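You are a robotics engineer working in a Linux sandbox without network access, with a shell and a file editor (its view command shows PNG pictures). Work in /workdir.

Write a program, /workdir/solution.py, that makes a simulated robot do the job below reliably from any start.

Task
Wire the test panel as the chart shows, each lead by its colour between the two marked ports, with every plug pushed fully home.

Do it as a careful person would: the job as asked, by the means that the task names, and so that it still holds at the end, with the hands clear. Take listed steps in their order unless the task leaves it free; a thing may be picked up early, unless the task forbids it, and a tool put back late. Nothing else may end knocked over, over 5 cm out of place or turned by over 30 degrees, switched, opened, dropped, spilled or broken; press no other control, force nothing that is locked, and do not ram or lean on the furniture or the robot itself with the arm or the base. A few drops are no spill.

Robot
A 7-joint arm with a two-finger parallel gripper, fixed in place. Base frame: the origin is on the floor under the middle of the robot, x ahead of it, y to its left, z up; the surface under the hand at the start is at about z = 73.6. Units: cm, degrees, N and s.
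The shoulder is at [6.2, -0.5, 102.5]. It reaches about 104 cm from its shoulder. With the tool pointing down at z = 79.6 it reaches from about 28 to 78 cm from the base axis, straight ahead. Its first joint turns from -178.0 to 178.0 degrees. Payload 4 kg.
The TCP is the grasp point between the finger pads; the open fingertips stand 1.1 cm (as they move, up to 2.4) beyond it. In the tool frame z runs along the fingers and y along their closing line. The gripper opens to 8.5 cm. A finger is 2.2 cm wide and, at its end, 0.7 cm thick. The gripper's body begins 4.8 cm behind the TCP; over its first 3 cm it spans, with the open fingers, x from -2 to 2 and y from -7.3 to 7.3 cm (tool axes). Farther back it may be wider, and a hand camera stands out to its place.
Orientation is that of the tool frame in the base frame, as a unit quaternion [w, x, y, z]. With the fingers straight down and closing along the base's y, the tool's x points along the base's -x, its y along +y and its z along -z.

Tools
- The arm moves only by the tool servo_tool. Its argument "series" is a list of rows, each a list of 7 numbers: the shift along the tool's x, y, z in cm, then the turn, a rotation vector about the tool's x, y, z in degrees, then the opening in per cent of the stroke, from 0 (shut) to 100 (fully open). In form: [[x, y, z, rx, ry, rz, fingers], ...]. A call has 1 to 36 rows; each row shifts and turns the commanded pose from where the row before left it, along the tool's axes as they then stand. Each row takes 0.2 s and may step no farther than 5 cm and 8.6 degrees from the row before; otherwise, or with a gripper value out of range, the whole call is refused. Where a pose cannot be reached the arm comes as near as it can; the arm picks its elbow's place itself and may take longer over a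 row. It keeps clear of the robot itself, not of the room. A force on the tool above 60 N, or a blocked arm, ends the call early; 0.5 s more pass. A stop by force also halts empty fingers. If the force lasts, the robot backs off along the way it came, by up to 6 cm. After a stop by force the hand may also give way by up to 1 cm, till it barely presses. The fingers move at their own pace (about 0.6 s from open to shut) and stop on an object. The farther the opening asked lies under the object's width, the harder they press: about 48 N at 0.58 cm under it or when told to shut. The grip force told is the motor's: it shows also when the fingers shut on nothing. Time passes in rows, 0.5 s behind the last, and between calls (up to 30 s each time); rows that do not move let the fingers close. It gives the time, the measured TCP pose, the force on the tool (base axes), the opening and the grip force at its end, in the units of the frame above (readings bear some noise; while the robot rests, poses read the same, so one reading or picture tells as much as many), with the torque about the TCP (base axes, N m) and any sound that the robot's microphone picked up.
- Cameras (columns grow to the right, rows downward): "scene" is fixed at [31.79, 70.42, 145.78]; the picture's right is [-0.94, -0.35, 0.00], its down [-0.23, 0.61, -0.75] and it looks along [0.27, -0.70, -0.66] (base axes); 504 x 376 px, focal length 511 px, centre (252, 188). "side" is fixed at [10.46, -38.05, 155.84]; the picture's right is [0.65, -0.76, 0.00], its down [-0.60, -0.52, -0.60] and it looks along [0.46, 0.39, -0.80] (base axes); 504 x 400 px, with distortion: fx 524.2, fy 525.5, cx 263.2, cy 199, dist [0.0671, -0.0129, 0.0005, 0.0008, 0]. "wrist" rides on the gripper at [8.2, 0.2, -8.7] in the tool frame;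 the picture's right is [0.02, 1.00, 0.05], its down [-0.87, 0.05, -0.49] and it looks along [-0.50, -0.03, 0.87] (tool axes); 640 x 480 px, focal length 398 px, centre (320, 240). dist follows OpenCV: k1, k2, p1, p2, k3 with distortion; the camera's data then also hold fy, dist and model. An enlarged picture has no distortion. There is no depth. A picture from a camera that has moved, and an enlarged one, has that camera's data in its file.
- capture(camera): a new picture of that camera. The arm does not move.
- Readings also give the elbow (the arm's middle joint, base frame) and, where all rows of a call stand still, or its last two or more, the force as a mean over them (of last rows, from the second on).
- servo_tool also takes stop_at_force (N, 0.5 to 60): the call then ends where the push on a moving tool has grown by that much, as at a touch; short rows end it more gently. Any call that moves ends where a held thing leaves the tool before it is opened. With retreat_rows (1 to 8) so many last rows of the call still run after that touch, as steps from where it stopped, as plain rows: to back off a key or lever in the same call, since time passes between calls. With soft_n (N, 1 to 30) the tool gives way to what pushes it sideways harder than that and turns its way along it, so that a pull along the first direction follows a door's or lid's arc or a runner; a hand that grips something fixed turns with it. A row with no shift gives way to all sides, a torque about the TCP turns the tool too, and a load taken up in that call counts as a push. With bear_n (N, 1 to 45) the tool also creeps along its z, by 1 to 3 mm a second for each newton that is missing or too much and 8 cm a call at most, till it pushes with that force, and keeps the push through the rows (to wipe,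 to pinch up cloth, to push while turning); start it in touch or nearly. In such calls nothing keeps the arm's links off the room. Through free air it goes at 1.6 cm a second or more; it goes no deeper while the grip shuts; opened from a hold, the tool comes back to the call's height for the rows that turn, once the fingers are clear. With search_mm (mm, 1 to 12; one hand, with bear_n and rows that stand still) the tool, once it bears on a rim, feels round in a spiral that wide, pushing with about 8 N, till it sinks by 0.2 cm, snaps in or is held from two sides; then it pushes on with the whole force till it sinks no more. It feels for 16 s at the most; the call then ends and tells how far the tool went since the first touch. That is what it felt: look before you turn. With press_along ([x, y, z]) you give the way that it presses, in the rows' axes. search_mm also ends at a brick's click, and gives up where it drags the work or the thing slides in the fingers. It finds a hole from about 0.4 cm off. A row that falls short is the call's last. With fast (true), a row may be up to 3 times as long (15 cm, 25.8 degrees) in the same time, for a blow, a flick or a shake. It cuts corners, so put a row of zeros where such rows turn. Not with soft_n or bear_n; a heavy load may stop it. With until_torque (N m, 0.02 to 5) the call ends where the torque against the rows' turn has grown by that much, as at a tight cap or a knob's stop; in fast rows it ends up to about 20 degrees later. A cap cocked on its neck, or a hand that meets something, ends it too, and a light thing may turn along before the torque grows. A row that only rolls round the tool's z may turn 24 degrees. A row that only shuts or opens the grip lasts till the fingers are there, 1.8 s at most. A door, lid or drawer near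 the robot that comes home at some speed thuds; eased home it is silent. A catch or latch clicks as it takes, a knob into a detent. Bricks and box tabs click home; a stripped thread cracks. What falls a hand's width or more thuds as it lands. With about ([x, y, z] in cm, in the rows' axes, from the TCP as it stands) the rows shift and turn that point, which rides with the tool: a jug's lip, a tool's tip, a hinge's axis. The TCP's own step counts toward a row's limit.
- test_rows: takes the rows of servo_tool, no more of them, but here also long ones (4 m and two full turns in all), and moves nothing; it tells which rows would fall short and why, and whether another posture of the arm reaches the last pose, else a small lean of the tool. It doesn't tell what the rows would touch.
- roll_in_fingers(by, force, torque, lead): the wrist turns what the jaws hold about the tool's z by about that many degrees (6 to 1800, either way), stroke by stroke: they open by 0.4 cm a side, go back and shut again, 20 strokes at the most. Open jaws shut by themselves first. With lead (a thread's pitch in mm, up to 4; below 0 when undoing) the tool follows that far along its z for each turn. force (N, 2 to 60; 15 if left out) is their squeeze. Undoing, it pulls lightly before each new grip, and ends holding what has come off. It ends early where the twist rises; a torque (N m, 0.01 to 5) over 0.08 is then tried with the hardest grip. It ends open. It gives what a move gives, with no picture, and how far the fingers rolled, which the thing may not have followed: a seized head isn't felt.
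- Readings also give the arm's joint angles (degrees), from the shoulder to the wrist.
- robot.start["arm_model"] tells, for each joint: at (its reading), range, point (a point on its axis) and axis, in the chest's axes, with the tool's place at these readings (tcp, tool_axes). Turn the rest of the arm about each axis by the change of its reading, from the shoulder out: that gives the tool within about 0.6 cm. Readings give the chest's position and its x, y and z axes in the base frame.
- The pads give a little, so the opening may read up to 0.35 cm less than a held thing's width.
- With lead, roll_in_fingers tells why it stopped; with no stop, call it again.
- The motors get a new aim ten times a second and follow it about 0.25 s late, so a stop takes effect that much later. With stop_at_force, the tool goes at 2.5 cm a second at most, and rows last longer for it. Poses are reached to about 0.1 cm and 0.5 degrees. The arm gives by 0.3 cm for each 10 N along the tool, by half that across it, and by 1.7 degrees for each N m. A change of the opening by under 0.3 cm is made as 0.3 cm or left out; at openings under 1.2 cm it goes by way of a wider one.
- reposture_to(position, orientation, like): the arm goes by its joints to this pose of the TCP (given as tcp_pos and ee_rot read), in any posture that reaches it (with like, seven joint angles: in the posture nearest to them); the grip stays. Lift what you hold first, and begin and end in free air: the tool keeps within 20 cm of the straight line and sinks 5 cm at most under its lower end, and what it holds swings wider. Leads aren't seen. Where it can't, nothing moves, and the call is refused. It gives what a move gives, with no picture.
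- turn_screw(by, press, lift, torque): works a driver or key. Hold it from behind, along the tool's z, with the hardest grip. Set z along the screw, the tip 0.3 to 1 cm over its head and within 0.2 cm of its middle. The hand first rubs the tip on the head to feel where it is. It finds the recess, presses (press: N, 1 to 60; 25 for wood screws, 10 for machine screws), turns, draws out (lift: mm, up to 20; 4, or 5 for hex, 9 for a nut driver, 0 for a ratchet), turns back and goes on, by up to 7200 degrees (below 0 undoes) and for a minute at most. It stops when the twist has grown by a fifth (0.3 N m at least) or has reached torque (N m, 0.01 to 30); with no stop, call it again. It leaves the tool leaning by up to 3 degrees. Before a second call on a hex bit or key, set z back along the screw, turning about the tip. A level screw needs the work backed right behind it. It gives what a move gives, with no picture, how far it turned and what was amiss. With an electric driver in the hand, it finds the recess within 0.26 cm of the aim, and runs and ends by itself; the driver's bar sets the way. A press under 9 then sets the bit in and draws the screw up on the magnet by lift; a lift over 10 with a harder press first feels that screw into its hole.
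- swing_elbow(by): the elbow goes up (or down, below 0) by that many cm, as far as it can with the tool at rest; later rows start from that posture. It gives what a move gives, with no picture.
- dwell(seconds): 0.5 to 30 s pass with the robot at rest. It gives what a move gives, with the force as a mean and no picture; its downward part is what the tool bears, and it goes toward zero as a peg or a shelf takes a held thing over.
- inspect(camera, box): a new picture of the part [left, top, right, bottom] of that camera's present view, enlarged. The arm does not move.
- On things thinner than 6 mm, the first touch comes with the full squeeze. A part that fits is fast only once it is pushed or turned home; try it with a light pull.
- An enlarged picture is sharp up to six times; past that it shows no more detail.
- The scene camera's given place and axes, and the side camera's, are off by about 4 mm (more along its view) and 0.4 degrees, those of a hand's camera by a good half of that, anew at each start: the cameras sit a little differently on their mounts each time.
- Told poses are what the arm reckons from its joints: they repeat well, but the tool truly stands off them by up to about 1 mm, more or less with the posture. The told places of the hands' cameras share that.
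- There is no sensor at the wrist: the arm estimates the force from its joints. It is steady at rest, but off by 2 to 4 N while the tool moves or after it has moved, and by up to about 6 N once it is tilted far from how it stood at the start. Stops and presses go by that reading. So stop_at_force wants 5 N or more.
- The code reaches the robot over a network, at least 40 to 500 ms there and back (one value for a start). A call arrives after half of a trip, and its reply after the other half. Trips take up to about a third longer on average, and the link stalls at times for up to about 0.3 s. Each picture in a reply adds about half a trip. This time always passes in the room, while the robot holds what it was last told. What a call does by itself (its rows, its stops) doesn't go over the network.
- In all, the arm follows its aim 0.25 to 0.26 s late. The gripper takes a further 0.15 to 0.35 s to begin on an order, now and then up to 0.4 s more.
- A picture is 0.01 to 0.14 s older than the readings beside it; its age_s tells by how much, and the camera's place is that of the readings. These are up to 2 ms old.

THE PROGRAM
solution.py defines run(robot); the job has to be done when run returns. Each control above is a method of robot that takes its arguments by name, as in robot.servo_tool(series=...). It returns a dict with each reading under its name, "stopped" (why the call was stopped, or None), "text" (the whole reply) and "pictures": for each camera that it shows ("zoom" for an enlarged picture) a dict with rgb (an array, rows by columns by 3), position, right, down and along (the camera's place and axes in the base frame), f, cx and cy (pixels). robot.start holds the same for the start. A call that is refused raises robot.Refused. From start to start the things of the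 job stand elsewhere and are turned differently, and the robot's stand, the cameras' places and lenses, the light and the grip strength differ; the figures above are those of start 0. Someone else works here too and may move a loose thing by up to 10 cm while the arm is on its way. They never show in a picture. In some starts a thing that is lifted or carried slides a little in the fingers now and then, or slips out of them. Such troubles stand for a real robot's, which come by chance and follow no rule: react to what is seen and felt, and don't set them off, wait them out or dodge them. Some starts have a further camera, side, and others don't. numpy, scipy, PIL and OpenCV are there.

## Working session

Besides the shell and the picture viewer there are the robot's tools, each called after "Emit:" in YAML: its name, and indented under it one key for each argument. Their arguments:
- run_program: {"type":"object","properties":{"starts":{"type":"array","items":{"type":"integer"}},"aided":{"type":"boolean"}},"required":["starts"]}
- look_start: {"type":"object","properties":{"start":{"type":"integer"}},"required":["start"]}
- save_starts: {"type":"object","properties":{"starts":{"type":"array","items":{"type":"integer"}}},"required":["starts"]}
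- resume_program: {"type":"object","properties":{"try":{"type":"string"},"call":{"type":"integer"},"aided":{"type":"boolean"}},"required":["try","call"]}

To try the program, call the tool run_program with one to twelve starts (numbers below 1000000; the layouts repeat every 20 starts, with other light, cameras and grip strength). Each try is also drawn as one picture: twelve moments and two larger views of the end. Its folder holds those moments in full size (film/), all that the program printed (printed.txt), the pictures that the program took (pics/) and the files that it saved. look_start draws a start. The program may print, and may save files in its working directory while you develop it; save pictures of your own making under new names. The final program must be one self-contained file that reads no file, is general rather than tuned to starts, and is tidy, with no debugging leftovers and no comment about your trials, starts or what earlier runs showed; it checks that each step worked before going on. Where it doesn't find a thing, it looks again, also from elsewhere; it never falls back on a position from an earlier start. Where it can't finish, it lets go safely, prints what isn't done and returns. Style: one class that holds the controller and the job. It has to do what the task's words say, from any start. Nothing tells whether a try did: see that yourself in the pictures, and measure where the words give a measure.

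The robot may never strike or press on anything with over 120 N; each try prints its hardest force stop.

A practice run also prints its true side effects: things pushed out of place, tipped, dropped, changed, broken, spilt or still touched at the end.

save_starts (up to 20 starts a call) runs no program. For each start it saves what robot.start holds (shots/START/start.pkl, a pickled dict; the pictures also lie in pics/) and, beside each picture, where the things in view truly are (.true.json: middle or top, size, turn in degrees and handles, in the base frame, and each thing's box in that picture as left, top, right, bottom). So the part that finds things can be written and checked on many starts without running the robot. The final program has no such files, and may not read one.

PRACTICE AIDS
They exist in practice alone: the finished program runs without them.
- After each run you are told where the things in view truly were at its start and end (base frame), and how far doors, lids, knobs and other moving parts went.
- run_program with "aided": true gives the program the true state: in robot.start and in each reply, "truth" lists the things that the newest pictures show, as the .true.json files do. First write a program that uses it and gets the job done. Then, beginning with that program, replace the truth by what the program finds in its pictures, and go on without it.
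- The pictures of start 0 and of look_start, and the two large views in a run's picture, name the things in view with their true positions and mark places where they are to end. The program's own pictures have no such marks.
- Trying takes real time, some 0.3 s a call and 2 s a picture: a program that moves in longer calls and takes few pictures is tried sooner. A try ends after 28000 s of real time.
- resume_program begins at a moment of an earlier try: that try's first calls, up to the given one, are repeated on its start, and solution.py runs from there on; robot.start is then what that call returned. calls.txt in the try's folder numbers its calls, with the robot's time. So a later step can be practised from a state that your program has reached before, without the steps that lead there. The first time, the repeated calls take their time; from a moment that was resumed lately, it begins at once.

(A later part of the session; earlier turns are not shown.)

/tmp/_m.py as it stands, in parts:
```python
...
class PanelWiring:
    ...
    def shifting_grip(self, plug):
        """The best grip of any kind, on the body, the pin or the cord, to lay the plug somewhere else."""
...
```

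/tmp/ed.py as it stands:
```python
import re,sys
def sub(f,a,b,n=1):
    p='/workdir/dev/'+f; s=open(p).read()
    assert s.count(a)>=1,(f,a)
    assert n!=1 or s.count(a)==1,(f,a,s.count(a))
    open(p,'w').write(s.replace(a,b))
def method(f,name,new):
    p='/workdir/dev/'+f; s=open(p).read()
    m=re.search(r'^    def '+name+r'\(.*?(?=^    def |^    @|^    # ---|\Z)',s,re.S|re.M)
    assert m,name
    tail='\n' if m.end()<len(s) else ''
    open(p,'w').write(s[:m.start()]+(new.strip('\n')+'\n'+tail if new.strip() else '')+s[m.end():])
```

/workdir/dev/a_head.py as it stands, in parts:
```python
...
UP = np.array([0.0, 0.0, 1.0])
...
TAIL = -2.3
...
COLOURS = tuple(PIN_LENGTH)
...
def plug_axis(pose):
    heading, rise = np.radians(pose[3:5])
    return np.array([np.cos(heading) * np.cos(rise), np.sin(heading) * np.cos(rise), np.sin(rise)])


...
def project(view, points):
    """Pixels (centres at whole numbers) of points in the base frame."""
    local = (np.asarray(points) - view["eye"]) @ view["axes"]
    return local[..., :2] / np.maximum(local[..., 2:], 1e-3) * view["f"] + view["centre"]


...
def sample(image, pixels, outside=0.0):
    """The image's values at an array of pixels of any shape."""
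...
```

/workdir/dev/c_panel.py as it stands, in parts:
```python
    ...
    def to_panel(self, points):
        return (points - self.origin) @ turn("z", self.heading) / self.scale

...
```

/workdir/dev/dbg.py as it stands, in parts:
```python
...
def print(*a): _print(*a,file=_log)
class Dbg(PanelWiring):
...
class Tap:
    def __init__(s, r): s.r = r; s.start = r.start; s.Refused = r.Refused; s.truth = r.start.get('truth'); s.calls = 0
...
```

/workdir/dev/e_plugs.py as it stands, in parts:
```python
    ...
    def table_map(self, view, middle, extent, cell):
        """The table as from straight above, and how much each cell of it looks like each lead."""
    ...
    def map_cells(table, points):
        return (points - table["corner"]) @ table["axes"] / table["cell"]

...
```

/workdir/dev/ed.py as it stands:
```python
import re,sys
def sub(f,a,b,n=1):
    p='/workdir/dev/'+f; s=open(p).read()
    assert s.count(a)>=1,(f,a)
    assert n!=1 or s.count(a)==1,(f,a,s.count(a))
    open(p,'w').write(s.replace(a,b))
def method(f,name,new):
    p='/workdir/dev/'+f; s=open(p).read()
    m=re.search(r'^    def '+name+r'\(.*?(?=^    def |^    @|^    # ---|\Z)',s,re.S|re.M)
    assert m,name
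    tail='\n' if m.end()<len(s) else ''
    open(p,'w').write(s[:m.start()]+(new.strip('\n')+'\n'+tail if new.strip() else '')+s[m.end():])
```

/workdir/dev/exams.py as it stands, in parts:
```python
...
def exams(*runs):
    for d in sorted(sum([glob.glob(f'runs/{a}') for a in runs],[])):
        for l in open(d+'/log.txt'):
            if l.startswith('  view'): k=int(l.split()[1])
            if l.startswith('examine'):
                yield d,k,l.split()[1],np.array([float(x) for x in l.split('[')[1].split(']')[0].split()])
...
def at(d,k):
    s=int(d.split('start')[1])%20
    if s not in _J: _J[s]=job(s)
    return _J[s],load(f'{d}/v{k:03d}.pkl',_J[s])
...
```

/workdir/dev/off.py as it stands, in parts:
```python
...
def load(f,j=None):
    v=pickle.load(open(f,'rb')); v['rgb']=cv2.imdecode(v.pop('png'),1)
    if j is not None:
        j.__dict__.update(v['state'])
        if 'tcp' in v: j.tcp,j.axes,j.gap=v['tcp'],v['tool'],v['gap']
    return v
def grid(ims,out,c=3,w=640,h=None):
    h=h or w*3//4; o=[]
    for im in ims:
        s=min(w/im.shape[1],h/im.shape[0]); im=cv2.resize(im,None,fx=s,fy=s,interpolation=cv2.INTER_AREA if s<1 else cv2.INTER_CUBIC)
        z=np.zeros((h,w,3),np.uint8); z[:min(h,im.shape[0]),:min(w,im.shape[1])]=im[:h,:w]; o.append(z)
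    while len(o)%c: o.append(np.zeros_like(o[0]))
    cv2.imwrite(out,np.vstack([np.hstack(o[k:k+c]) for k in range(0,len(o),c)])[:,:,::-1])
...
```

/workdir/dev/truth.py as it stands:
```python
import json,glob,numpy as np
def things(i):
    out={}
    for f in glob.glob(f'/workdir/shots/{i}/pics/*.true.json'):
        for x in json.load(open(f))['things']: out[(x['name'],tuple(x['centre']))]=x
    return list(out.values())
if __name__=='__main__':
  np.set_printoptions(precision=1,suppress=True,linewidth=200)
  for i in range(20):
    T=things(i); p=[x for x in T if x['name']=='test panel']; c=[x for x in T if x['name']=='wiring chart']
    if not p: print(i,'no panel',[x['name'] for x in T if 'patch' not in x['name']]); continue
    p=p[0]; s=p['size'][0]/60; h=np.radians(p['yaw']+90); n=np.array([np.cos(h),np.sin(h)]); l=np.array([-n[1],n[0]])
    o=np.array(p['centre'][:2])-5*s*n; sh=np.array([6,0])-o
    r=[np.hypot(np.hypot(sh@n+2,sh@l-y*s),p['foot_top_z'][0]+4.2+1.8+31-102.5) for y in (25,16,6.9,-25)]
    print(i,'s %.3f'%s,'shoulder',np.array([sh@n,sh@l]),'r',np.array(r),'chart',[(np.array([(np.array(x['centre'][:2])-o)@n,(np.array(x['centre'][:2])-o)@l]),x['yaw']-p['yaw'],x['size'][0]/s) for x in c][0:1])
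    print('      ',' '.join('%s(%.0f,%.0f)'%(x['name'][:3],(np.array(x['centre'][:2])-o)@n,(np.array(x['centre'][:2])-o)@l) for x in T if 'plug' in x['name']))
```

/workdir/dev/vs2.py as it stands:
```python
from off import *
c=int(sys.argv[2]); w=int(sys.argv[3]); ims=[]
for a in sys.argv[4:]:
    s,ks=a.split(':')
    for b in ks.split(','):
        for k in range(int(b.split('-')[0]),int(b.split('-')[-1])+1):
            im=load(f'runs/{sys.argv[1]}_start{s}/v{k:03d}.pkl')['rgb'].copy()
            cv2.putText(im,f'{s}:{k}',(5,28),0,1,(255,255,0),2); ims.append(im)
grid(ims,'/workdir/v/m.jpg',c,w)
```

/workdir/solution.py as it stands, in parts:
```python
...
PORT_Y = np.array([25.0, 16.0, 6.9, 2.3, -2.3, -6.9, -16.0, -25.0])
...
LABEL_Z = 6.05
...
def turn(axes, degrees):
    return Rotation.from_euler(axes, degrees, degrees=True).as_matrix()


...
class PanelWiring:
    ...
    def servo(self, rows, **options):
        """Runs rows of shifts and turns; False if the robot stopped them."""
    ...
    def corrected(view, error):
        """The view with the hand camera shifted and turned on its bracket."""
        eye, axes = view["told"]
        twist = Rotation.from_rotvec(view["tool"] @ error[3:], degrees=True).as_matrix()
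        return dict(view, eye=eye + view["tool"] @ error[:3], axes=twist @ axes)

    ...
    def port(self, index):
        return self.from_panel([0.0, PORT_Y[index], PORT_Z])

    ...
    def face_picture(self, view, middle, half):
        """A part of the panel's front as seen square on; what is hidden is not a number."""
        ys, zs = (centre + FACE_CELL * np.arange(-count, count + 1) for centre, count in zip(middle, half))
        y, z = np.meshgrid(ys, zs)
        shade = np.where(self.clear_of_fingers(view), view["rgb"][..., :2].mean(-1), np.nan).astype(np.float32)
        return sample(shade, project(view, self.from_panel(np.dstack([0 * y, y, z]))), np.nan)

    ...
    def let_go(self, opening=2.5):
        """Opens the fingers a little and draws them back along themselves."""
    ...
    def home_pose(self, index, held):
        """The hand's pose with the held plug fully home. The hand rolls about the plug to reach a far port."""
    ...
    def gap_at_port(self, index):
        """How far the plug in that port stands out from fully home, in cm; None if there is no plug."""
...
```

View /workdir/runs/011_start8/film.png

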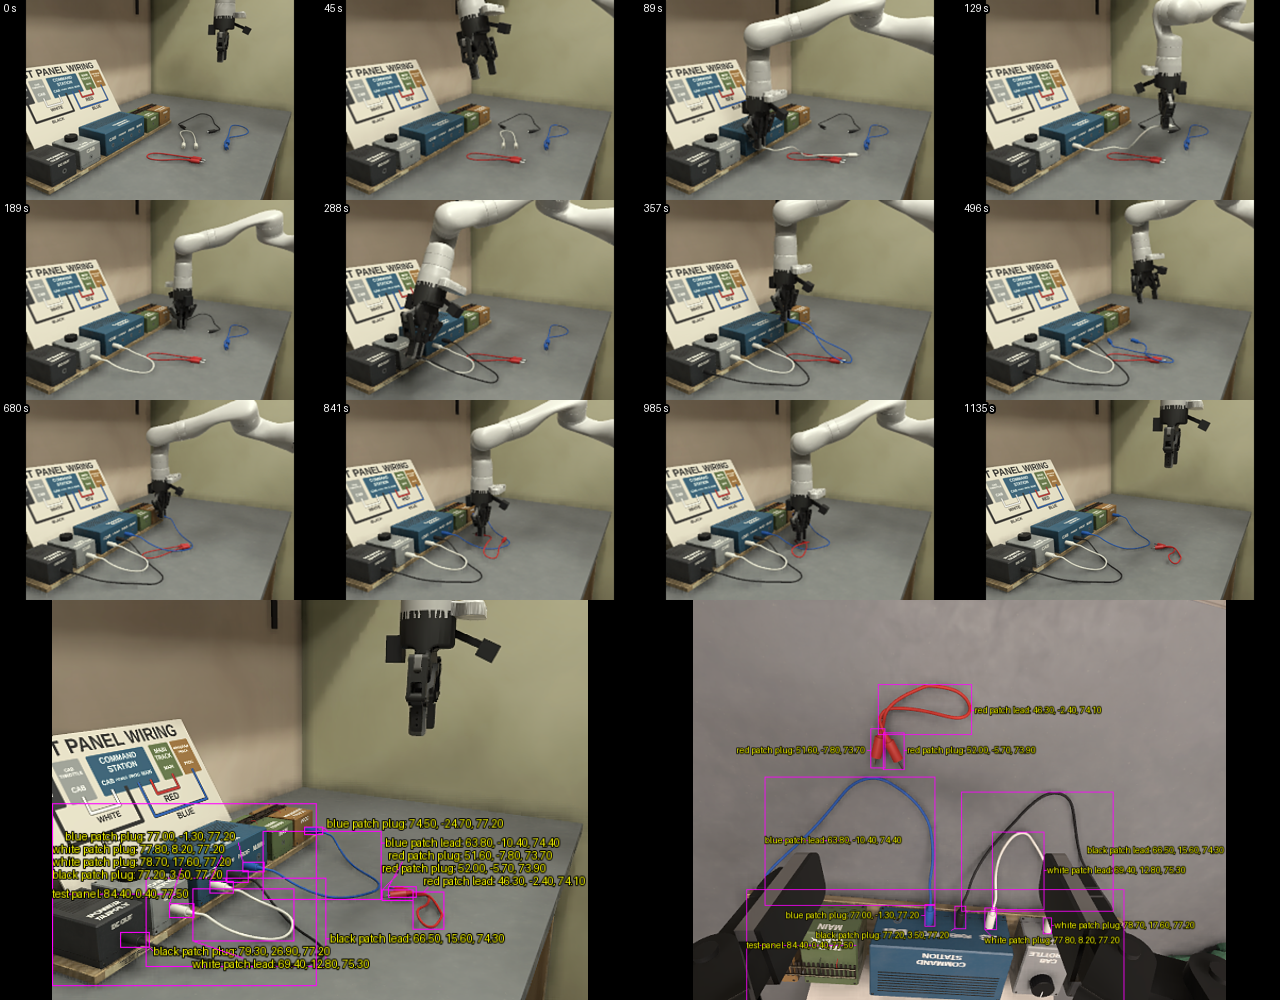

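```bash
cd /workdir && for r in 009 010 011; do for d in runs/${r}_*; do echo -n "$d: "; ./br $d | grep -o "P([0-9] n[0-9]* max[0-9]*[^)]*)" | sed 's/ n[0-9]* max/:/; s/P(//; s/)//' | tr '\n' ','; echo; done; done
```

```text
runs/009_start0: 2:14,1:21,4:18,7:15 end0.2 snap,3:10 end-0.8 NO,3:16,
runs/009_start1: 2:11 end-1.2 NO,2:14,1:10,3:8 end-0.7 NO,3:15,
runs/009_start2: 2:13,1:9,3:12,
runs/009_start3: 2:13,1:12,3:8 end-0.7 NO,3:12,
runs/009_start4: 2:9 end-1.2 NO,2:21,1:16,3:13,
runs/009_start9: 5:11,6:9,4:14,
runs/010_start0: 2:16,1:16,4:17,7:18,5:14,6:18 end0.2 snap,
runs/010_start1: 2:12,5:16,6:14,4:18 end0.2 snap,
runs/010_start5: 2:18,1:17,5:17,6:19,4:20,7:16,
runs/010_start6: 2:13,1:12,3:13,0:16,4:11,7:11,5:14,6:23,
runs/010_start7: 
runs/010_start8: 2:14,4:16 end0.8 snap,
runs/011_start0: 2:10,1:12,4:11,7:12,5:10,6:11,3:12,
runs/011_start1: 2:10,1:9,3:11,0:11 end0.2 snap,5:11,6:12,4:11 end0.2 snap,7:11,2:18 end0.6 NO,
runs/011_start11: 2:11,1:11,3:11,0:10,4:10,7:10,5:30 end0.2 snap,6:9,3:37 end3.1 NO,
runs/011_start5: 3:13,0:15,2:16,1:14,5:14,6:13,4:15,7:16,2:30 end1.9 NO,
runs/011_start7: 2:10,1:8,5:10,6:10,3:10,0:10,4:8,7:10,
runs/011_start8: 2:11,1:10,3:12,0:9,4:14 end0.8 NO,4:11 end0.7 NO,4:12 end0.5 snap,4:12 end0.8 NO,7:10 end0.6 NO,7:8 end0.8 NO,7:9 end0.7 NO,
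```

```bash
cd /workdir && cat > /tmp/a.py <<'E'
import json,glob,pickle,numpy as np
np.set_printoptions(precision=1,suppress=True)
for s in range(20):
    T={}
    for f in glob.glob(f'shots/{s}/pics/*.true.json'):
        for t in json.load(open(f))['things']: T[t['name']]=t
    p,c=T['test panel'],T['wiring chart']
    h=np.radians((p['yaw']+180)%180-90); R=np.array([[np.cos(h),-np.sin(h)],[np.sin(h),np.cos(h)]])
    d=(np.array(c['centre'][:2])-p['centre'][:2])@R
    print(s,p['centre'],p['yaw'],p['size'],'chart rel',d,c['yaw']-p['yaw'],c['size'],'gap %.1f'%(d[0]-p['size'][1]/2-c['size'][1]/2),[n for n in T if 'patch' not in n and n not in('test panel','wiring chart')])
last=None
for f in sorted(glob.glob('runs/011_start8/v*.pkl')):
    w=pickle.load(open(f,'rb'))
    L=[(t['name'],t['centre'],t['yaw']) for t in w['truth'] if 'patch' not in t['name']]
    if len(L)==2 and L!=last: print(f[-8:],L); last=L
E
./py /tmp/a.py
```

```text
0 [74.6, 11.2, 78.1] -96.0 [62.8, 12.6, 9.0] chart rel [18.3 -4. ] -4.0 [39.2, 18.0, 24.8] gap 3.0 []
1 [64.9, 39.9, 79.0] -79.0 [57.7, 11.5, 8.3] chart rel [19.8 -1.7] 0.0 [41.3, 18.9, 26.1] gap 4.6 []Traceback (most recent call last):
  File "/tmp/a.py", line 7, in <module>
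    p,c=T['test panel'],T['wiring chart']
        ~^^^^^^^^^^^^^^
KeyError: 'test panel'
```

```bash
cd /workdir && cat > dev/pushes.py <<'E'
import sys,re
for d in sys.argv[1:]:
    print('##',d); cur=None
    for l in open(d+'/log.txt'):
        m=re.match(r'  push (\w+) (\d) \[(.*)\] (\S+) (\w+)',l)
        if m:
            x=[float(a) for a in m.group(3).split()]
            if cur!=m.group(2): print('\n' if cur else '',m.group(1),m.group(2),end=': '); cur=m.group(2)
            print('%.2f/%.0f%s'%(x[0],float(m.group(4)),'*' if m.group(5)=='True' else ''),end=' ')
        elif l.startswith('gap') and cur: print('gap',l.split()[3]); cur=None
E
./py dev/pushes.py runs/011_start8 runs/011_start7 runs/011_start5 runs/011_start11 runs/011_start1 runs/010_start8 | cut -c1-260
```

```text
## runs/011_start8
 white 2: -0.53/4 -0.53/6 -0.50/9 -0.37/11 -0.28/11 -0.07/9* gap 0.052
 white 1: -0.43/7 -0.34/8 -0.28/10 -0.01/8* gap 0.067
 black 3: -0.59/-3 -0.57/2 -0.57/4 -0.55/6 -0.49/9 -0.39/10 -0.27/12 -0.13/12 0.03/12* gap -0.048
 black 0: -0.45/0 -0.45/4 -0.42/5 -0.32/8 -0.30/9 -0.03/7* gap 0.051
 blue 4: -1.27/3 -1.27/5 -1.26/7 -1.24/11 -1.20/13 -1.26/2 -1.25/6 -1.24/8 -1.23/11 -1.15/13 -1.56/-1 -1.46/-0 -1.30/1 -1.25/3 -1.26/6 -1.25/8 -1.23/11 -1.15/14 -1.62/3 -1.62/4 -1.57/8 -1.53/9 -1.44/8 -1.42/12 -1.32/2 -1.30/4 -1.24/6 -1.21/6 -1.13/7 -1.09/9 -0
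 blue 4: -0.54/1 -0.54/7 -0.53/10 -0.43/10 -0.38/10 -0.15/9 -0.06/11 0.17/9 0.32/10 0.43/10 0.56/9 0.72/9 gap 0.216
 blue 4: -0.25/2 -0.24/8 -0.24/10 -0.11/11 0.07/11 0.19/11 0.34/11 0.52/12* gap 0.129
 blue 4: -0.16/2 -0.15/6 -0.14/8 -0.14/12 0.15/11 0.27/10 0.42/10 0.52/10 0.76/10 gap 0.017
 blue 7: -0.57/3 -0.56/5 -0.41/7 -0.23/7 -0.08/8 0.06/8 0.07/10 0.31/7 0.54/8 0.61/8 gap 0.383
 blue 7: -0.41/4 -0.40/6 -0.27/6 -0.16/6 0.01/7 0.18/7 0.41/7 0.53/8 0.57/8 0.80/8 gap 0.327
 blue 7: -0.31/5 -0.28/6 -0.07/6 -0.00/7 0.16/8 0.28/9 0.41/9 0.66/8 gap 0.287
## runs/011_start7
 white 2: -0.52/2 -0.52/4 -0.49/8 -0.41/10 -0.24/8 -0.14/10 0.03/10* gap -0.06
 white 1: -0.52/4 -0.45/6 -0.38/8 -0.17/8 -0.07/8* gap 0.034
 red 5: -0.47/7 -0.43/10 -0.17/8 -0.07/9* gap 0.006
 red 6: -0.46/7 -0.38/9 -0.20/9 -0.16/10 0.04/10* gap -0.063
 black 3: -0.49/1 -0.48/4 -0.42/6 -0.38/9 -0.24/10 -0.09/9* gap 0.053
 black 0: -0.80/1 -0.80/6 -0.79/8 -0.79/10 -0.41/7 -0.35/9 -0.18/10 0.03/9* gap -0.023
 blue 4: -0.47/2 -0.47/4 -0.37/8 -0.28/8 -0.04/8* gap 0.056
 blue 7: -0.55/2 -0.54/4 -0.44/8 -0.38/10 -0.14/7 -0.06/9* gap -0.004
## runs/011_start5
 black 3: -0.79/3 -0.78/5 -0.78/9 -0.77/11 -0.47/10 -0.42/11 -0.40/13 -0.23/12 -0.08/13* gap 0.023
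 black 0: -0.86/2 -0.85/6 -0.85/8 -0.84/9 -0.83/11 -0.47/9 -0.43/12 -0.38/15 -0.16/13 0.01/13* gap -0.075
 white 2: -0.95/4 -0.87/6 -0.73/5 -0.62/6 -0.60/7 -0.57/9 -0.47/11 -0.43/13 -0.37/16 -0.10/13* gap 0.067
 white 1: -0.99/4 -0.99/6 -0.77/5 -0.67/6 -0.63/8 -0.57/9 -0.48/10 -0.43/13 -0.38/14 -0.16/14 -0.04/14* gap 0.012
 red 5: -0.52/5 -0.51/8 -0.45/11 -0.39/12 -0.36/12 -0.33/14 -0.07/12 0.10/13* gap -0.055
 red 6: -0.89/-0 -0.88/3 -0.79/5 -0.72/5 -0.61/7 -0.56/9 -0.48/9 -0.47/12 -0.36/13 -0.15/12 0.00/13* gap -0.016
 blue 4: -1.23/3 -1.23/7 -1.22/8 -0.89/7 -0.88/8 -0.57/6 -0.52/8 -0.47/10 -0.40/12 -0.35/14 -0.28/15 -0.05/15 0.10/15* gap -0.054
 blue 7: -0.88/3 -0.85/6 -0.71/7 -0.59/7 -0.54/9 -0.48/12 -0.41/12 -0.36/15 -0.33/16 -0.05/13 0.06/15* gap -0.002
 white 2: -0.03/2 -0.01/5 -0.01/9 -0.00/10 0.05/11 0.15/12 0.16/16 0.16/18 0.17/21 0.18/26 0.19/27 0.24/30 0.38/30 0.55/29 1.92/5 gap -0.026
## runs/011_start11
 white 2: -0.47/5 -0.42/6 -0.35/8 -0.18/9 -0.14/9 0.04/11* gap -0.053
 white 1: -0.37/7 -0.23/8 -0.10/8 0.08/6* 0.09/11* gap -0.043
 black 3: -0.67/3 -0.66/5 -0.52/7 -0.45/9 -0.37/10 -0.19/11 -0.09/11* gap 0.06
 black 0: -0.59/5 -0.55/5 -0.47/6 -0.37/7 -0.31/10 -0.06/8* gap 0.081
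 blue 4: -0.36/6 -0.33/7 -0.13/10 0.07/10* gap 0.006
 blue 7: -0.46/3 -0.45/6 -0.43/8 -0.37/10 -0.13/10 0.04/10* gap -0.052
 red 5: -0.39/13 -0.37/15 -0.36/17 -0.36/21 -0.35/24 -0.34/26 -0.33/30 0.15/19* gap -0.054
 red 6: -0.42/4 -0.30/6 -0.25/6 -0.08/6* 0.02/9* gap -0.038
 black 3: -0.10/4 -0.09/8 -0.09/10 0.07/10 0.09/14 0.09/16 0.11/19 0.12/23 0.13/26 0.13/28 0.14/33 0.16/34 0.18/34 0.20/35 0.20/35 0.22/35 0.24/36 0.26/37 0.31/36 0.43/35 0.45/36 3.12/-2 gap 0.083
## runs/011_start1
 white 2: -0.53/2 -0.52/4 -0.48/7 -0.39/9 -0.32/10 -0.06/9* gap 0.069
 white 1: -0.73/-1 -0.73/2 -0.60/4 -0.55/5 -0.48/6 -0.39/8 -0.36/9 -0.09/6 0.04/9* gap 0.022
 black 3: -0.63/4 -0.62/6 -0.50/9 -0.41/11 -0.33/11 -0.15/10 -0.01/9* gap 0.009
 black 0: -0.48/4 -0.47/6 -0.39/7 -0.33/9 -0.23/10 -0.18/11 0.00/9 0.16/9* gap -0.062
 red 5: -0.42/8 -0.38/10 -0.19/11 -0.08/10* gap 0.048
 red 6: -0.49/5 -0.48/8 -0.44/10 -0.36/10 -0.24/12 -0.13/10 0.03/11* gap -0.01
 blue 4: -0.35/8 -0.30/9 -0.09/8 -0.02/11 0.15/11* gap -0.055
 blue 7: -0.41/8 -0.34/10 -0.16/11 -0.02/11* gap 0.036
 white 2: -0.08/2 -0.08/7 -0.07/9 0.04/9 0.08/11 0.09/14 0.11/17 0.27/17 0.36/17 0.49/18 0.64/17 gap -0.022
## runs/010_start8
 white 2: -0.39/9 -0.20/10 0.04/10* 0.04/14* gap -0.079
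 blue 4: -0.38/9 -0.27/10 -0.24/14 -0.22/16 -0.04/16 0.22/16* 0.77/10* gap -0.013
```

```bash
cd /workdir && ./py dev/pushes.py runs/010_start0 runs/010_start5 runs/010_start6 runs/010_start1 runs/011_start0 | cut -c1-200; ./rd 011_start8 7 18,45 170; sed -n 345,356p runs/011_start8/calls.txt | cut -c1-150
```

```text
## runs/010_start0
 white 2: -0.49/4 -0.48/6 -0.44/9 -0.36/11 -0.17/9 0.06/12* 0.06/16* gap -0.074
 white 1: -0.56/5 -0.56/7 -0.48/9 -0.42/12 -0.17/14 0.03/13* 0.05/16* gap -0.05
 blue 4: -1.13/0 -1.02/3 -0.78/4 -0.62/4 -0.53/7 -0.43/10 -0.34/12 -0.17/12 0.03/13* 0.06/17* gap -0.073
 blue 7: -0.57/6 -0.53/10 -0.48/11 -0.41/14 -0.22/11 0.02/15* 0.02/18* gap -0.053
 red 5: -0.44/9 -0.37/12 -0.15/12 -0.00/12* 0.04/14* gap -0.08
 red 6: -0.51/5 -0.48/8 -0.35/11 -0.30/13 -0.08/12 0.14/13* 0.15/18* gap -0.065
## runs/010_start5
 white 2: -1.01/2 -0.95/6 -0.69/6 -0.61/9 -0.55/11 -0.46/14 -0.40/18 -0.10/15* -0.01/16* gap -0.06
 white 1: -1.05/3 -1.03/6 -0.79/5 -0.63/7 -0.56/10 -0.51/13 -0.43/15 -0.26/16 -0.03/15* -0.01/17* gap -0.047
 red 5: -0.60/5 -0.59/7 -0.53/10 -0.46/12 -0.39/16 -0.09/15* 0.04/17* gap -0.066
 red 6: -1.10/1 -1.00/3 -0.92/6 -0.59/5 -0.53/7 -0.44/10 -0.37/12 -0.32/16 -0.09/14 0.11/14* 0.11/19* gap -0.065
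 blue 4: -0.94/4 -0.94/7 -0.65/5 -0.57/7 -0.51/10 -0.46/14 -0.38/16 -0.34/20 0.07/16* 0.09/20* gap -0.055
 blue 7: -0.56/4 -0.55/8 -0.52/12 -0.47/13 -0.31/15 -0.12/15* 0.03/16* gap -0.065
## runs/010_start6
 white 2: -0.23/9 0.00/8 0.14/11* 0.14/13* gap -0.064
 white 1: -0.40/6 -0.38/10 -0.24/11 -0.05/11* 0.05/12* gap -0.045
 black 3: -0.36/8 -0.33/10 -0.15/10 0.03/10* 0.14/13* gap -0.06
 black 0: -0.58/2 -0.57/6 -0.55/9 -0.43/12 -0.19/12 -0.04/12* -0.01/16* gap -0.057
 blue 4: -0.17/7 0.02/7* 0.08/11* gap -0.047
 blue 7: -0.27/10 -0.05/10* 0.06/11* gap -0.052
 red 5: -0.46/7 -0.36/10 -0.23/11 -0.02/11* 0.08/14* gap -0.047
 red 6: -0.34/13 -0.25/14 -0.18/17 -0.01/17 0.10/19* 0.11/23* gap 0.015
## runs/010_start1
 white 2: -0.55/1 -0.51/6 -0.46/8 -0.26/12 -0.06/11* 0.01/12* gap -0.061
 red 5: -0.42/10 -0.31/12 -0.10/12 0.07/12* 0.07/16* gap -0.06
 red 6: -0.73/0 -0.66/4 -0.57/5 -0.48/7 -0.36/11 -0.17/11 0.03/10* 0.06/14* gap -0.047
 blue 4: -0.46/6 -0.37/8 -0.30/10 -0.21/13 0.02/13 0.15/13* 0.16/18* gap -0.049
## runs/011_start0
 white 2: -0.49/3 -0.49/7 -0.45/10 -0.33/10 -0.21/10 -0.06/10* gap 0.044
 white 1: -0.96/2 -0.95/4 -0.76/4 -0.64/3 -0.55/6 -0.48/8 -0.46/10 -0.36/11 -0.20/12 -0.01/12* gap 0.043
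 blue 4: -1.12/2 -1.01/3 -0.93/5 -0.70/4 -0.61/4 -0.51/6 -0.47/8 -0.39/9 -0.26/11 -0.14/10 0.03/10* gap -0.023
 blue 7: -0.55/2 -0.54/7 -0.50/8 -0.43/10 -0.29/11 -0.14/12 0.02/12* gap 0.003
 red 5: -0.53/3 -0.52/8 -0.47/10 -0.34/10 -0.23/9 -0.07/10* gap 0.032
 red 6: -0.45/9 -0.39/11 -0.18/10 -0.05/11* gap 0.057
 black 3: -0.44/8 -0.38/11 -0.26/11 -0.12/12 0.01/11* gap -0.022
 . t666.6 [68.38 -23.27 78.94] [-8.6 -4.2 -0.3] F [2. -0.6 -3. ] gap 1.32 28.6 J [-32 68 -40 49 -137 -74 -9] 
 view 61 call 344
 # fit [-0.041 -0.032 0.002 0.073] 0.75 [-0.074 -0.035 0.041 0.278] 0.75
held blue 61 [-0.765 -0.032 1.834 0.291] ('TRUE', array([0.02, -0.08, -0.09, 0.41, 0.03, -1. ]))
 # port 7 [(array([-0.005, 0.085]), 0.8448503)]
 . t668.1 [69.09 -23.34 79.13] [-8.6 -6.1 -0.3] F [1.1 0. -1.7] gap 1.32 28.5 J [-30 68 -39 47 -136 -75 -9] 
 . t668.9 [69.09 -23.33 78.99] [-8. -6.1 -0.4] F [0.8 -0.1 -1. ] gap 1.32 29.0 J [-30 68 -39 47 -136 -75 -9] 
 . t671.8 [70.38 -23.52 79.02] [-8. -6. -0.7] F [0.5 0.6 -2.1] gap 1.32 28.4 J [-28 71 -39 41 -136 -78 -6] stopped in row 11: the force on the tool changed by as much 
 . t673.0 [70.37 -23.53 79.01] [-8. -5.8 -0.4] F [-3.1 2.2 -0.6] gap 1.32 28.7 J [-28 70 -39 42 -136 -77 -7] 
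 push blue 7 [-0.568 -0.009 0.005 1.722 -0.6 ] 3.4 False
 . t674.1 [70.38 -23.52 79.02] [-8. -5.8 -0.5] F [-4.7 2.2 -0.2] gap 1.32 28.8 J [-28 71 -39 41 -136 -78 -6] 
 push blue 7 [-0.56 0.002 0.015 1.488 -0.2 ] 5.0 False
 . t675.3 [70.52 -23.57 79.03] [-8. -5.8 -0.6] F [-6.7 2. 0.1] gap 1.32 29.1 J [-28 71 -39 40 -136 -78 -6] 
 push blue 7 [-0.414 -0.027 0.025 0.997 0.1 ] 6.9 False
 . t676.4 [70.7 -23.61 79.01] [-8. -5.8 -0.5] F [-6.9 2.1 0. ] gap 1.32 29.0 J [-28 71 -39 40 -136 -78 -6] 
 push blue 7 [-0.23 -0.04 0.005 1.066 0. ] 7.1 False
 . t677.6 [70.85 -23.64 79.03] [-8. -5.8 -0.6] F [-7.7 1.6 -0.9] gap 1.32 28.7 J [-28 72 -39 39 -136 -79 -6] 
 push blue 7 [-0.077 -0.048 0.025 0.455 -0.9 ] 7.9 False
 . t678.7 [70.98 -23.69 79.04] [-8. -5.8 -0.6] F [-7.6 2.1 -0.4] gap 1.32 29.0 J [-28 72 -39 38 -136 -79 -5] 
 push blue 7 [0.059 -0.078 0.035 0.964 -0.4 ] 7.8 False
 . t679.9 [70.99 -23.68 79.04] [-8.1 -5.8 -0.7] F [-9.5 1.9 0. ] gap 1.32 28.4 J [-27 72 -39 38 -136 -79 -5] 
 push blue 7 [0.067 -0.067 0.035 0.488 0. ] 9.7 False
 . t682.9 [71.23 -23.72 79.01] [-8. -5.8 -0.6] F [-7. 1.8 -0.4] gap 1.32 29.0 J [-27 72 -39 37 -136 -80 -5] 
 push blue 7 [0.31 -0.071 0.005 0.755 -0.4 ] 7.2 False
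 . t684.0 [71.45 -23.77 79.02] [-8.1 -5.9 -0.6] F [-7.7 1. -0.4] gap 1.32 28.9 J [-27 73 -39 36 -136 -80 -5] 
 push blue 7 [0.535 -0.089 0.015 -0.139 -0.4 ] 7.8 False
 . t685.2 [71.52 -23.8 79.04] [-8.1 -5.9 -0.6] F [-8. 0.7 -0.5] gap 1.32 28.1 J [-27 73 -39 36 -136 -80 -4] 
 push blue 7 [0.609 -0.108 0.035 -0.48 -0.5 ] 8.0 False
345 668.1 s servo_tool
346 668.9 s servo_tool
347 671.8 s servo_tool
348 673.0 s servo_tool
349 674.1 s servo_tool
350 675.3 s servo_tool
351 676.4 s servo_tool
352 677.6 s servo_tool
353 678.7 s servo_tool
354 679.9 s servo_tool
355 682.9 s servo_tool
356 684.0 s servo_tool
```

```bash
cd /workdir && cat > dev/restore.py <<'E'
def _load(d, n):
    w = _pk.load(open('/workdir/%s/v%03d.pkl' % (d, n), 'rb')); w['rgb'] = cv2.imdecode(w['png'], 1); return w
def restore(robot, d, n):
    j = Dbg.__new__(Dbg); r = Tap(robot)
    start = dict(robot.start)
    if 'wrist' not in start.get('pictures', {}): start.update(r.capture(camera='wrist'))
    if 'arm_model' not in start: start['arm_model'] = _pk.load(open('/workdir/shots/0/start.pkl', 'rb'))['arm_model']
    r.start = start
    j.__init__(r)
    k = next(k for k in range(8, 30) if _load(d, k)['state']['mount_error'].any() and np.abs(_load(d, k)['state']['mount_error']).max() > 0.01)
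    j.__dict__.update({a: b for a, b in _load(d, k)['state'].items() if a in ('origin', 'heading', 'scale', 'mount_error')})
    views = [j.corrected(_load(d, i), j.mount_error) for i in range(k - 8, k)]
    inward = turn("z", j.heading)[:, 0]
    for index, y in enumerate(PORT_Y):
        lines = [j.port(index) - view["eye"] for view in views]
        for best in np.argsort([-(line @ inward) / (line @ line) for line in lines]):
            label = j.face_picture(views[best], (y, LABEL_Z), (50, 18))
            if not np.isnan(label).any():
                j.labels[index] = label
                break
    j.__dict__.update({a: b for a, b in _load(d, n)['state'].items() if a != 'attitude'})
    return j
E
cat > dev/x1.py <<'E'
def run(robot):
    j = restore(robot, 'runs/011_start8', 61)
    held = np.array([-0.765, -0.032, 1.834, 0.291])
    home, att = j.home_pose(7, held); R = turn('z', j.heading); inward = R[:, 0]
    def show(t): _print(t, (j.tcp - home) @ R, j.force @ R, j.snapped)
    show('start')
    for k in range(8):
        pin = inward @ j.axes
        step = 0.08 if -j.force @ inward < 6.5 else 0.0
        rows = [[*(step * pin), 0, 0, 0]] + [[0, 0, 0, *(5 * s * pin)] for s in [1] * 3 + [-1] * 6 + [1] * 6 + [-1] * 6 + [1] * 3] + [[0] * 6] * 2
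        j.servo(rows, about=held[:3].tolist()); show('twist')
        if j.snapped: break
    j.let_go()
    o, h = j.port(7), j.heading
    _print('gap', j.gap_at_port(7), (j.port(7) - o) @ R)
E
cat > mkx <<'E'
#!/bin/bash
cd /workdir; cat dev/[a-z]_*.py dev/dbg.py dev/restore.py dev/$1.py > solution.py; python3 -m py_compile solution.py; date
E
chmod +x mkx; ./mkx x1
```

```text
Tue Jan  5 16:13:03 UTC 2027
```

Emit:
resume_program:
  try: "runs/011_start8"
  call: 349
  aided: true

```text
start 8: the program ran to its end; ended at 705 s after 10 calls; force stops 0; side effects: none; picture: runs/012_start8/film.png
truly, at the start (base frame, cm): black patch lead middle [56.6, -35.4, 73.5]; black patch plug middle [50.2, -22.8, 73.7], turned -43.0 degrees; black patch plug middle [62.1, -23.6, 73.7], turned -135.0 degrees; white patch lead middle [57.9, -15.1, 73.5]; white patch plug middle [53.0, -6.6, 73.7], turned -166.0 degrees; white patch plug middle [57.1, -5.6, 73.7], turned -168.0 degrees; red patch lead middle [59.9, 3.9, 73.4]; red patch plug middle [50.4, 2.6, 73.7], turned -94.0 degrees; red patch plug middle [50.7, 4.2, 73.7], turned -88.0 degrees; blue patch lead middle [41.7, -24.5, 73.4]; blue patch plug middle [43.1, -13.6, 73.7], turned 180.0 degrees; blue patch plug middle [43.2, -9.3, 73.7], turned -166.0 degrees
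truly, at the end (base frame, cm): black patch lead middle [65.6, 16.4, 74.3]; black patch plug middle [79.1, 27.4, 77.2], turned 80.0 degrees; black patch plug middle [75.8, 4.1, 77.2], turned 77.0 degrees; white patch lead middle [68.5, 13.7, 75.3]; white patch plug middle [78.0, 18.1, 77.2], turned -98.0 degrees; white patch plug middle [76.6, 8.8, 77.2], turned 81.0 degrees; red patch lead middle [62.8, 1.4, 73.4]; red patch plug middle [56.4, -5.7, 73.7], turned -53.0 degrees; red patch plug middle [55.6, -4.4, 73.8], turned -46.0 degrees; blue patch lead middle [61.9, -8.7, 74.6]; blue patch plug middle [75.3, -0.7, 77.2], turned 81.0 degrees; blue patch plug middle [71.8, -23.9, 77.2], turned 82.0 degrees; test panel middle [82.8, 0.6, 77.5], turned -98.0 degrees; wiring chart middle [99.1, -1.1, 86.5], turned -99.0 degrees
start [-0.448  0.041  0.019] [-4.972  1.488 -0.2  ] False
twist [-0.253  0.02  -0.011] [-2.275 -0.337 -0.8  ] False
twist [-0.151  0.014  0.009] [-3.448 -0.612 -1.7  ] False
twist [-0.032  0.032  0.009] [-3.455  0.803 -0.4  ] False
twist [ 0.049  0.034 -0.001] [-3.015  0.564 -1.4  ] True
gap 0.028579980665812802 [ 0.055 -0.019  0.005]
```

```bash
cd /workdir && ./py dev/vs2.py 011 3 500 0:13 0:62 0:64 0:66-67 0:69; grep -h "# fit" runs/01[01]_*/log.txt | sed 's/\[[^]]*\]//g' | awk '{printf "%s/%+.2f ", $3, $4-$3}'; grep -h -A1 "^scan" runs/011_start0/log.txt | grep -v "^--" | sed 's/array//g; s/  */ /g; s/np.float[0-9]*//g' | sed -n '1,2p;7,8p;11,12p;19,22p'
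```

```text
0.74/+0.00 0.66/+0.00 0.74/+0.00 0.81/+0.00 0.79/+0.00 0.75/+0.00 0.41/+0.11 0.49/+0.03 0.71/+0.00 0.46/+0.09 0.66/+0.01 0.7/+0.00 0.69/+0.00 0.75/+0.01 0.77/+0.01 0.78/+0.01 0.7/+0.00 0.64/+0.01 0.66/+0.01 0.78/+0.01 0.81/+0.00 0.78/+0.00 0.73/+0.00 0.73/+0.01 0.65/+0.01 0.8/+0.01 0.8/+0.00 0.79/+0.00 0.79/+0.00 0.81/+0.00 0.47/+0.15 0.57/+0.02 0.4/+0.31 0.73/+0.00 0.8/+0.01 0.7/+0.00 0.8/+0.01 0.83/+0.00 0.74/+0.00 0.67/+0.01 0.79/+0.01 0.83/+0.01 0.82/+0.02 0.74/+0.01 0.77/+0.02 0.79/+0.00 0.77/+0.01 0.68/+0.00 0.71/-0.02 0.45/+0.02 0.7/+0.00 0.67/+0.13 0.7/+0.03 0.7/+0.00 0.67/+0.00 0.7/+0.01 0.78/+0.01 0.78/+0.00 0.77/+0.00 0.78/+0.01 0.73/+0.00 0.6/+0.00 0.61/+0.00 0.81/+0.00 0.84/+0.00 0.76/+0.01 0.74/+0.00 0.72/+0.00 0.74/+0.00 0.74/+0.00 0.69/+0.00 0.78/+0.01 0.8/+0.01 0.73/+0.00 0.74/+0.01 0.77/+0.01 0.75/+0.00 0.82/+0.00 0.81/+0.00 0.71/+0.00 0.64/+0.01 0.8/+0.00 0.76/+0.00 0.71/+0.01 0.78/+0.00 0.68/+0.01 0.62/+0.00 0.74/+0.02 0.76/+0.00 0.81/+0.00 0.79/+0.00 0.74/+0.00 0.77/+0.01 0.66/+0.01 0.57/+0.01 0.76/+0.00 0.8/-0.01 0.48/+0.04 0.52/+0.01 0.7/+0.01 0.75/+0.00 0.82/+0.00 0.8/+0.01 0.8/-0.01 0.81/+0.00 0.83/+0.00 scan [('red', ([-19.2, 7.3]), 140, 1.0), ('black', ([-15.4, -7.9]), 101, 1.0), ('blue', ([-20.6, -11.8]), 84, 1.0), ('blue', ([-30.3, -8.8]), 82, 1.0), ('red', ([-21.5, 5.6]), 139, 1.0), ('black', ([-8.7, -7.3]), 69, 1.0), ('white', ([-13.3, -18.6]), 104, 0.94), ('white', ([ -4.9, -20.5]), 56, 0.93)]
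efforts [0.0, 0.75, 0.8, 0.8, 1.0, 1.0, 3.0, 3.0]
scan [('black', ([-2. , 0.5]), 32, 1.0), ('blue', ([-20.6, -11.8]), 83, 1.0), ('black', ([-17.3, 7.9]), 192, 1.0), ('blue', ([-30.4, -8.8]), 82, 0.99), ('red', ([-20.8, 8.5]), 124, 0.97), ('red', ([-19.2, 9.8]), 127, 0.76)]
efforts [1.95, 2.21, 2.35, 1.9, 0.6, 0.61]
scan [('black', ([-2. , 0.5]), 32, 1.0), ('black', ([-17.3, 7.9]), 192, 0.98), ('red', ([-20.8, 8.5]), 124, 0.97), ('red', ([-19.2, 9.8]), 127, 0.76)]
efforts [1.95, 2.22, 3.35, 2.93]
scan [('black', ([-2.2, 0.6]), 22, 1.0), ('black', ([-16.7, 13.9]), 141, 0.97)]
efforts [2.15, 1.43]
scan [('black', ([-2.1, 0.7]), 20, 0.98)]
efforts [1.15]
```

View /workdir/v/m.jpg

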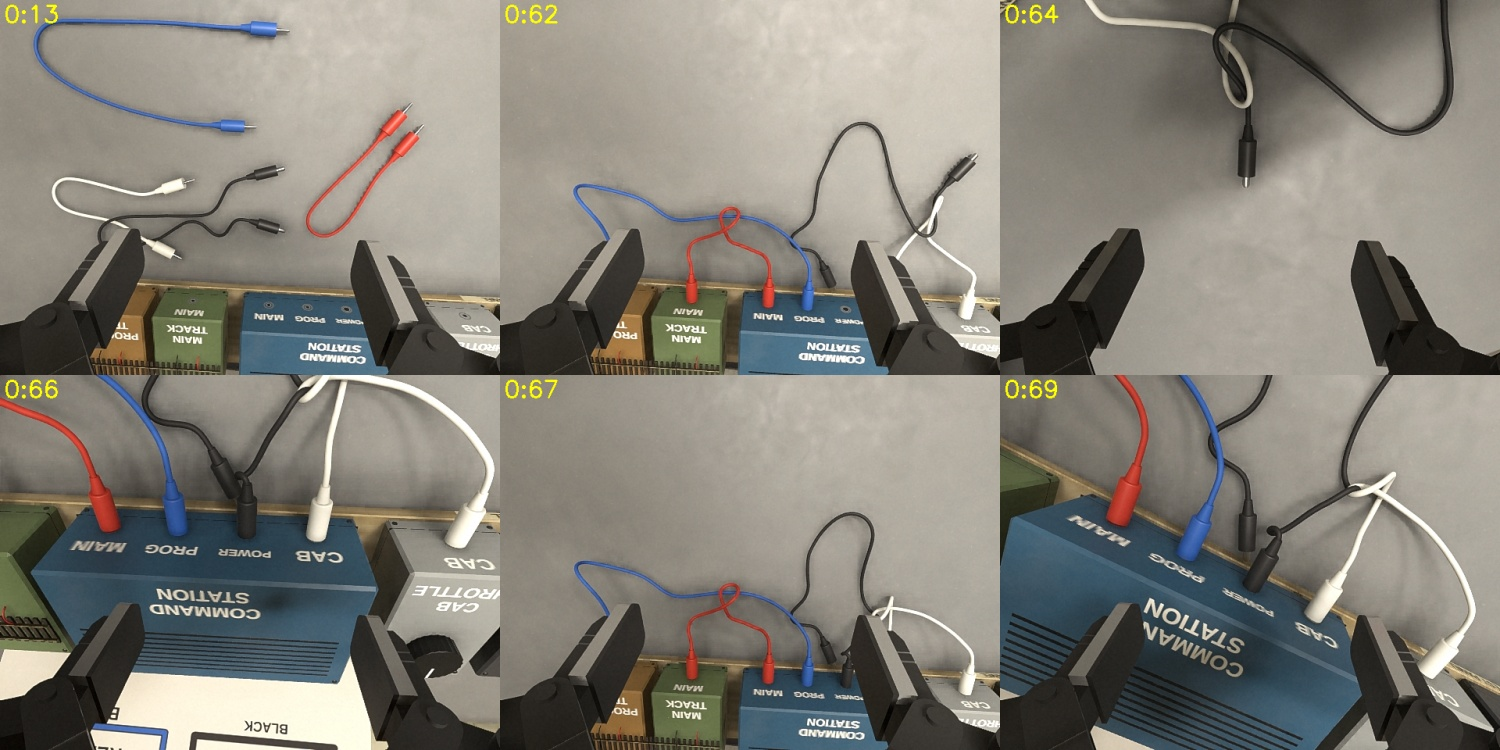

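```bash
cd /workdir && cat dev/off.py dev/exams.py dev/vs2.py
```

```text
import sys,pickle,glob,time,importlib.util,numpy as np,cv2,types
sys.path.insert(0,'/workdir/dev')
from truth import things
np.set_printoptions(precision=3,suppress=True,linewidth=200)
src=''.join(open(f).read() for f in sorted(glob.glob('/workdir/dev/[a-z]_*.py')))
open('/tmp/_m.py','w').write(src)
exec(compile(src,'/tmp/_m.py','exec'))
def job(i=0):
    r=types.SimpleNamespace(start=pickle.load(open(f'/workdir/shots/{i%20}/start.pkl','rb'))); return PanelWiring(r)
def load(f,j=None):
    v=pickle.load(open(f,'rb')); v['rgb']=cv2.imdecode(v.pop('png'),1)
    if j is not None:
        j.__dict__.update(v['state'])
        if 'tcp' in v: j.tcp,j.axes,j.gap=v['tcp'],v['tool'],v['gap']
    return v
def grid(ims,out,c=3,w=640,h=None):
    h=h or w*3//4; o=[]
    for im in ims:
        s=min(w/im.shape[1],h/im.shape[0]); im=cv2.resize(im,None,fx=s,fy=s,interpolation=cv2.INTER_AREA if s<1 else cv2.INTER_CUBIC)
        z=np.zeros((h,w,3),np.uint8); z[:min(h,im.shape[0]),:min(w,im.shape[1])]=im[:h,:w]; o.append(z)
    while len(o)%c: o.append(np.zeros_like(o[0]))
    cv2.imwrite(out,np.vstack([np.hstack(o[k:k+c]) for k in range(0,len(o),c)])[:,:,::-1])
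def drawplug(j,im,v,pose,col=(0,255,0),k=1):
    for u in project(v,j.outline(pose,v['eye'])[0]): cv2.circle(im,tuple(int(x) for x in np.round((u+0.5)*k-0.5)),1,col,-1)
def evim(t):
    im=np.dstack([t['red']+t['white'],t['white']+t['black'],t['blue']+t['white']])*0.8+0.2*t['seen'][...,None]
    return (np.clip(im,0,1)*255).astype(np.uint8).transpose(1,0,2).copy()
def true_err(j,plug,T):
    pose=plug['pose'];c=pose[:3]+plug_axis(pose)*(PIN_LENGTH[plug['colour']]-1)/2*j.scale
    L=[x for x in T if x['name']==plug['colour']+' patch plug']
    if not L: return None
    x=min(L,key=lambda x:np.linalg.norm(c-x['centre']))
    return np.r_[(c-x['centre'])@turn('z',pose[3]),(pose[3]-x['yaw'])%180-90,pose[4],x['tilt']-90]
PanelWiring.true_error=lambda *a:None
np.set_printoptions(legacy='1.25')
from off import *
def exams(*runs):
    for d in sorted(sum([glob.glob(f'runs/{a}') for a in runs],[])):
        for l in open(d+'/log.txt'):
            if l.startswith('  view'): k=int(l.split()[1])
            if l.startswith('examine'):
                yield d,k,l.split()[1],np.array([float(x) for x in l.split('[')[1].split(']')[0].split()])
_J={}
def at(d,k):
    s=int(d.split('start')[1])%20
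    if s not in _J: _J[s]=job(s)
    return _J[s],load(f'{d}/v{k:03d}.pkl',_J[s])
def crop(j,v,pose,half=(4.5,2.2),c=0.04):
    t,r=np.mgrid[-half[0]:half[0]:c,-half[1]:half[1]:c]
    return sample(v['rgb'],project(v,pose[:3]+np.dstack([t,r,0*t])@turn("ZY",pose[3:5]*[1,-1]).T))
from off import *
c=int(sys.argv[2]); w=int(sys.argv[3]); ims=[]
for a in sys.argv[4:]:
    s,ks=a.split(':')
    for b in ks.split(','):
        for k in range(int(b.split('-')[0]),int(b.split('-')[-1])+1):
            im=load(f'runs/{sys.argv[1]}_start{s}/v{k:03d}.pkl')['rgb'].copy()
            cv2.putText(im,f'{s}:{k}',(5,28),0,1,(255,255,0),2); ims.append(im)
grid(ims,'/workdir/v/m.jpg',c,w)
```

```bash
cd /workdir && cat > /tmp/e.py <<'E'
from ed import *
method('e_plugs.py','trace_cord','''
    def trace_cord(self, table, plug, length):
        """Follows the cord away from a plug, under other cords too: points and their headings towards the plug."""
        own = table[plug["colour"]]
        middle = cv2.GaussianBlur(own, (0, 0), 0.15 / table["cell"])
        covered = np.max([table[colour] for colour in COLOURS], axis=0)
        step, bends = 0.5, np.array([-32.0, -22.0, -14.0, -8.0, -3.0, 0.0, 3.0, 8.0, 14.0, 22.0, 32.0])
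        tail = plug["pose"][:3] + plug_axis(plug["pose"]) * TAIL * self.scale
        paths, scores = np.r_[tail, plug["pose"][3]][None, None], np.zeros(1)
        for _ in range(int(length / step)):
            headings = paths[:, -1, 3:] + bends
            ahead = np.dstack([np.cos(np.radians(headings)), np.sin(np.radians(headings)), 0 * headings])
            points = paths[:, -1:, :3] - step * ahead
            cells = self.map_cells(table, points)
            totals = scores[:, None] + np.maximum(sample(middle, cells), 0.4 * sample(covered, cells))
            totals = (totals - (bends / 50.0) ** 2).ravel()
            ends, order = np.dstack([points, headings]).reshape(-1, 4), np.argsort(-totals)
            unlike = np.unique(np.round(ends[order] / [0.15, 0.15, 1.0, 10.0]), axis=0, return_index=True)[1]
            best = order[np.sort(unlike)[:200]]
            paths, scores = np.concatenate([paths[best // len(bends)], ends[best, None]], axis=1), totals[best]
        cells = self.map_cells(table, paths[0, :, :3])
        lost = np.cumsum(sample(covered, cells) < 0.3) > 2
        return paths[0][~lost & (sample(own, cells) > 0.5)]
''')
E
cat > /tmp/a.py <<'E'
from exams import *
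import sys
L=[e for e in exams('011_start0','011_start8','011_start5') ]
pick=[e for e in L if e[0].endswith('t0') and e[1] in(64,69,47,55)]+[e for e in L if not e[0].endswith('t0')][1::3][:8]
ims=[]
for d,k,c,pose in pick:
    j,v=at(d,k); t=j.table_map(v,pose[:3],(18.,18.),0.06); p=dict(pose=pose,colour=c,table=t)
    t0=time.time(); cord=j.trace_cord(t,p,18.); t1=time.time()-t0
    g=j.shifting_grip(p); print(d,k,c,len(cord),round(t1,2),g and (round(g['cost'],2),j.to_panel(g['point'])))
    im=v['rgb'].copy()
    for u in project(v,cord[:,:3]*[1,1,0]+UP*t['corner'][2]): cv2.circle(im,tuple(map(int,u)),2,(0,255,0),-1)
    if g: cv2.circle(im,tuple(map(int,project(v,g['point']))),8,(255,255,0),2)
    ims.append(im)
grid(ims,'v/m.jpg',4,400)
E
./py /tmp/a.py | head -4; ./py /tmp/e.py; ./py /tmp/a.py
```

```text
runs/011_start0 47 red 16 0.01 (0.37, array([-15.564,   2.352,   0.191]))
runs/011_start0 64 black 12 0.01 (0.0, array([-16.701,  13.838,   0.673]))
runs/011_start0 69 black 9 0.01 None
runs/011_start5 20 black 37 0.01 (0.0, array([-11.084, -12.629,   0.65 ]))
runs/011_start0 47 red 16 0.06 (0.37, array([-15.564,   2.352,   0.191]))
runs/011_start0 64 black 36 0.06 (0.0, array([-16.701,  13.838,   0.673]))
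runs/011_start0 69 black 19 0.06 (0.38, array([-8.596, -3.25 ,  0.191]))
runs/011_start5 20 black 37 0.06 (0.0, array([-11.084, -12.629,   0.65 ]))
runs/011_start5 35 red 31 0.06 (0.1, array([-19.237,  -3.139,   0.668]))
runs/011_start5 48 blue 34 0.06 (0.0, array([-25.111,  -9.328,   0.651]))
runs/011_start8 22 white 17 0.06 (0.01, array([-27.117,  -9.272,   0.641]))
runs/011_start8 41 blue 22 0.06 (0.0, array([-28.091, -15.2  ,   0.704]))
runs/011_start8 60 blue 24 0.06 (0.0, array([-6.636, -6.941,  0.653]))
runs/011_start8 75 red 37 0.06 (0.0, array([-10.222,  -8.246,   0.65 ]))
runs/011_start8 88 red 37 0.06 (0.0, array([-17.823, -11.733,   0.65 ]))
```

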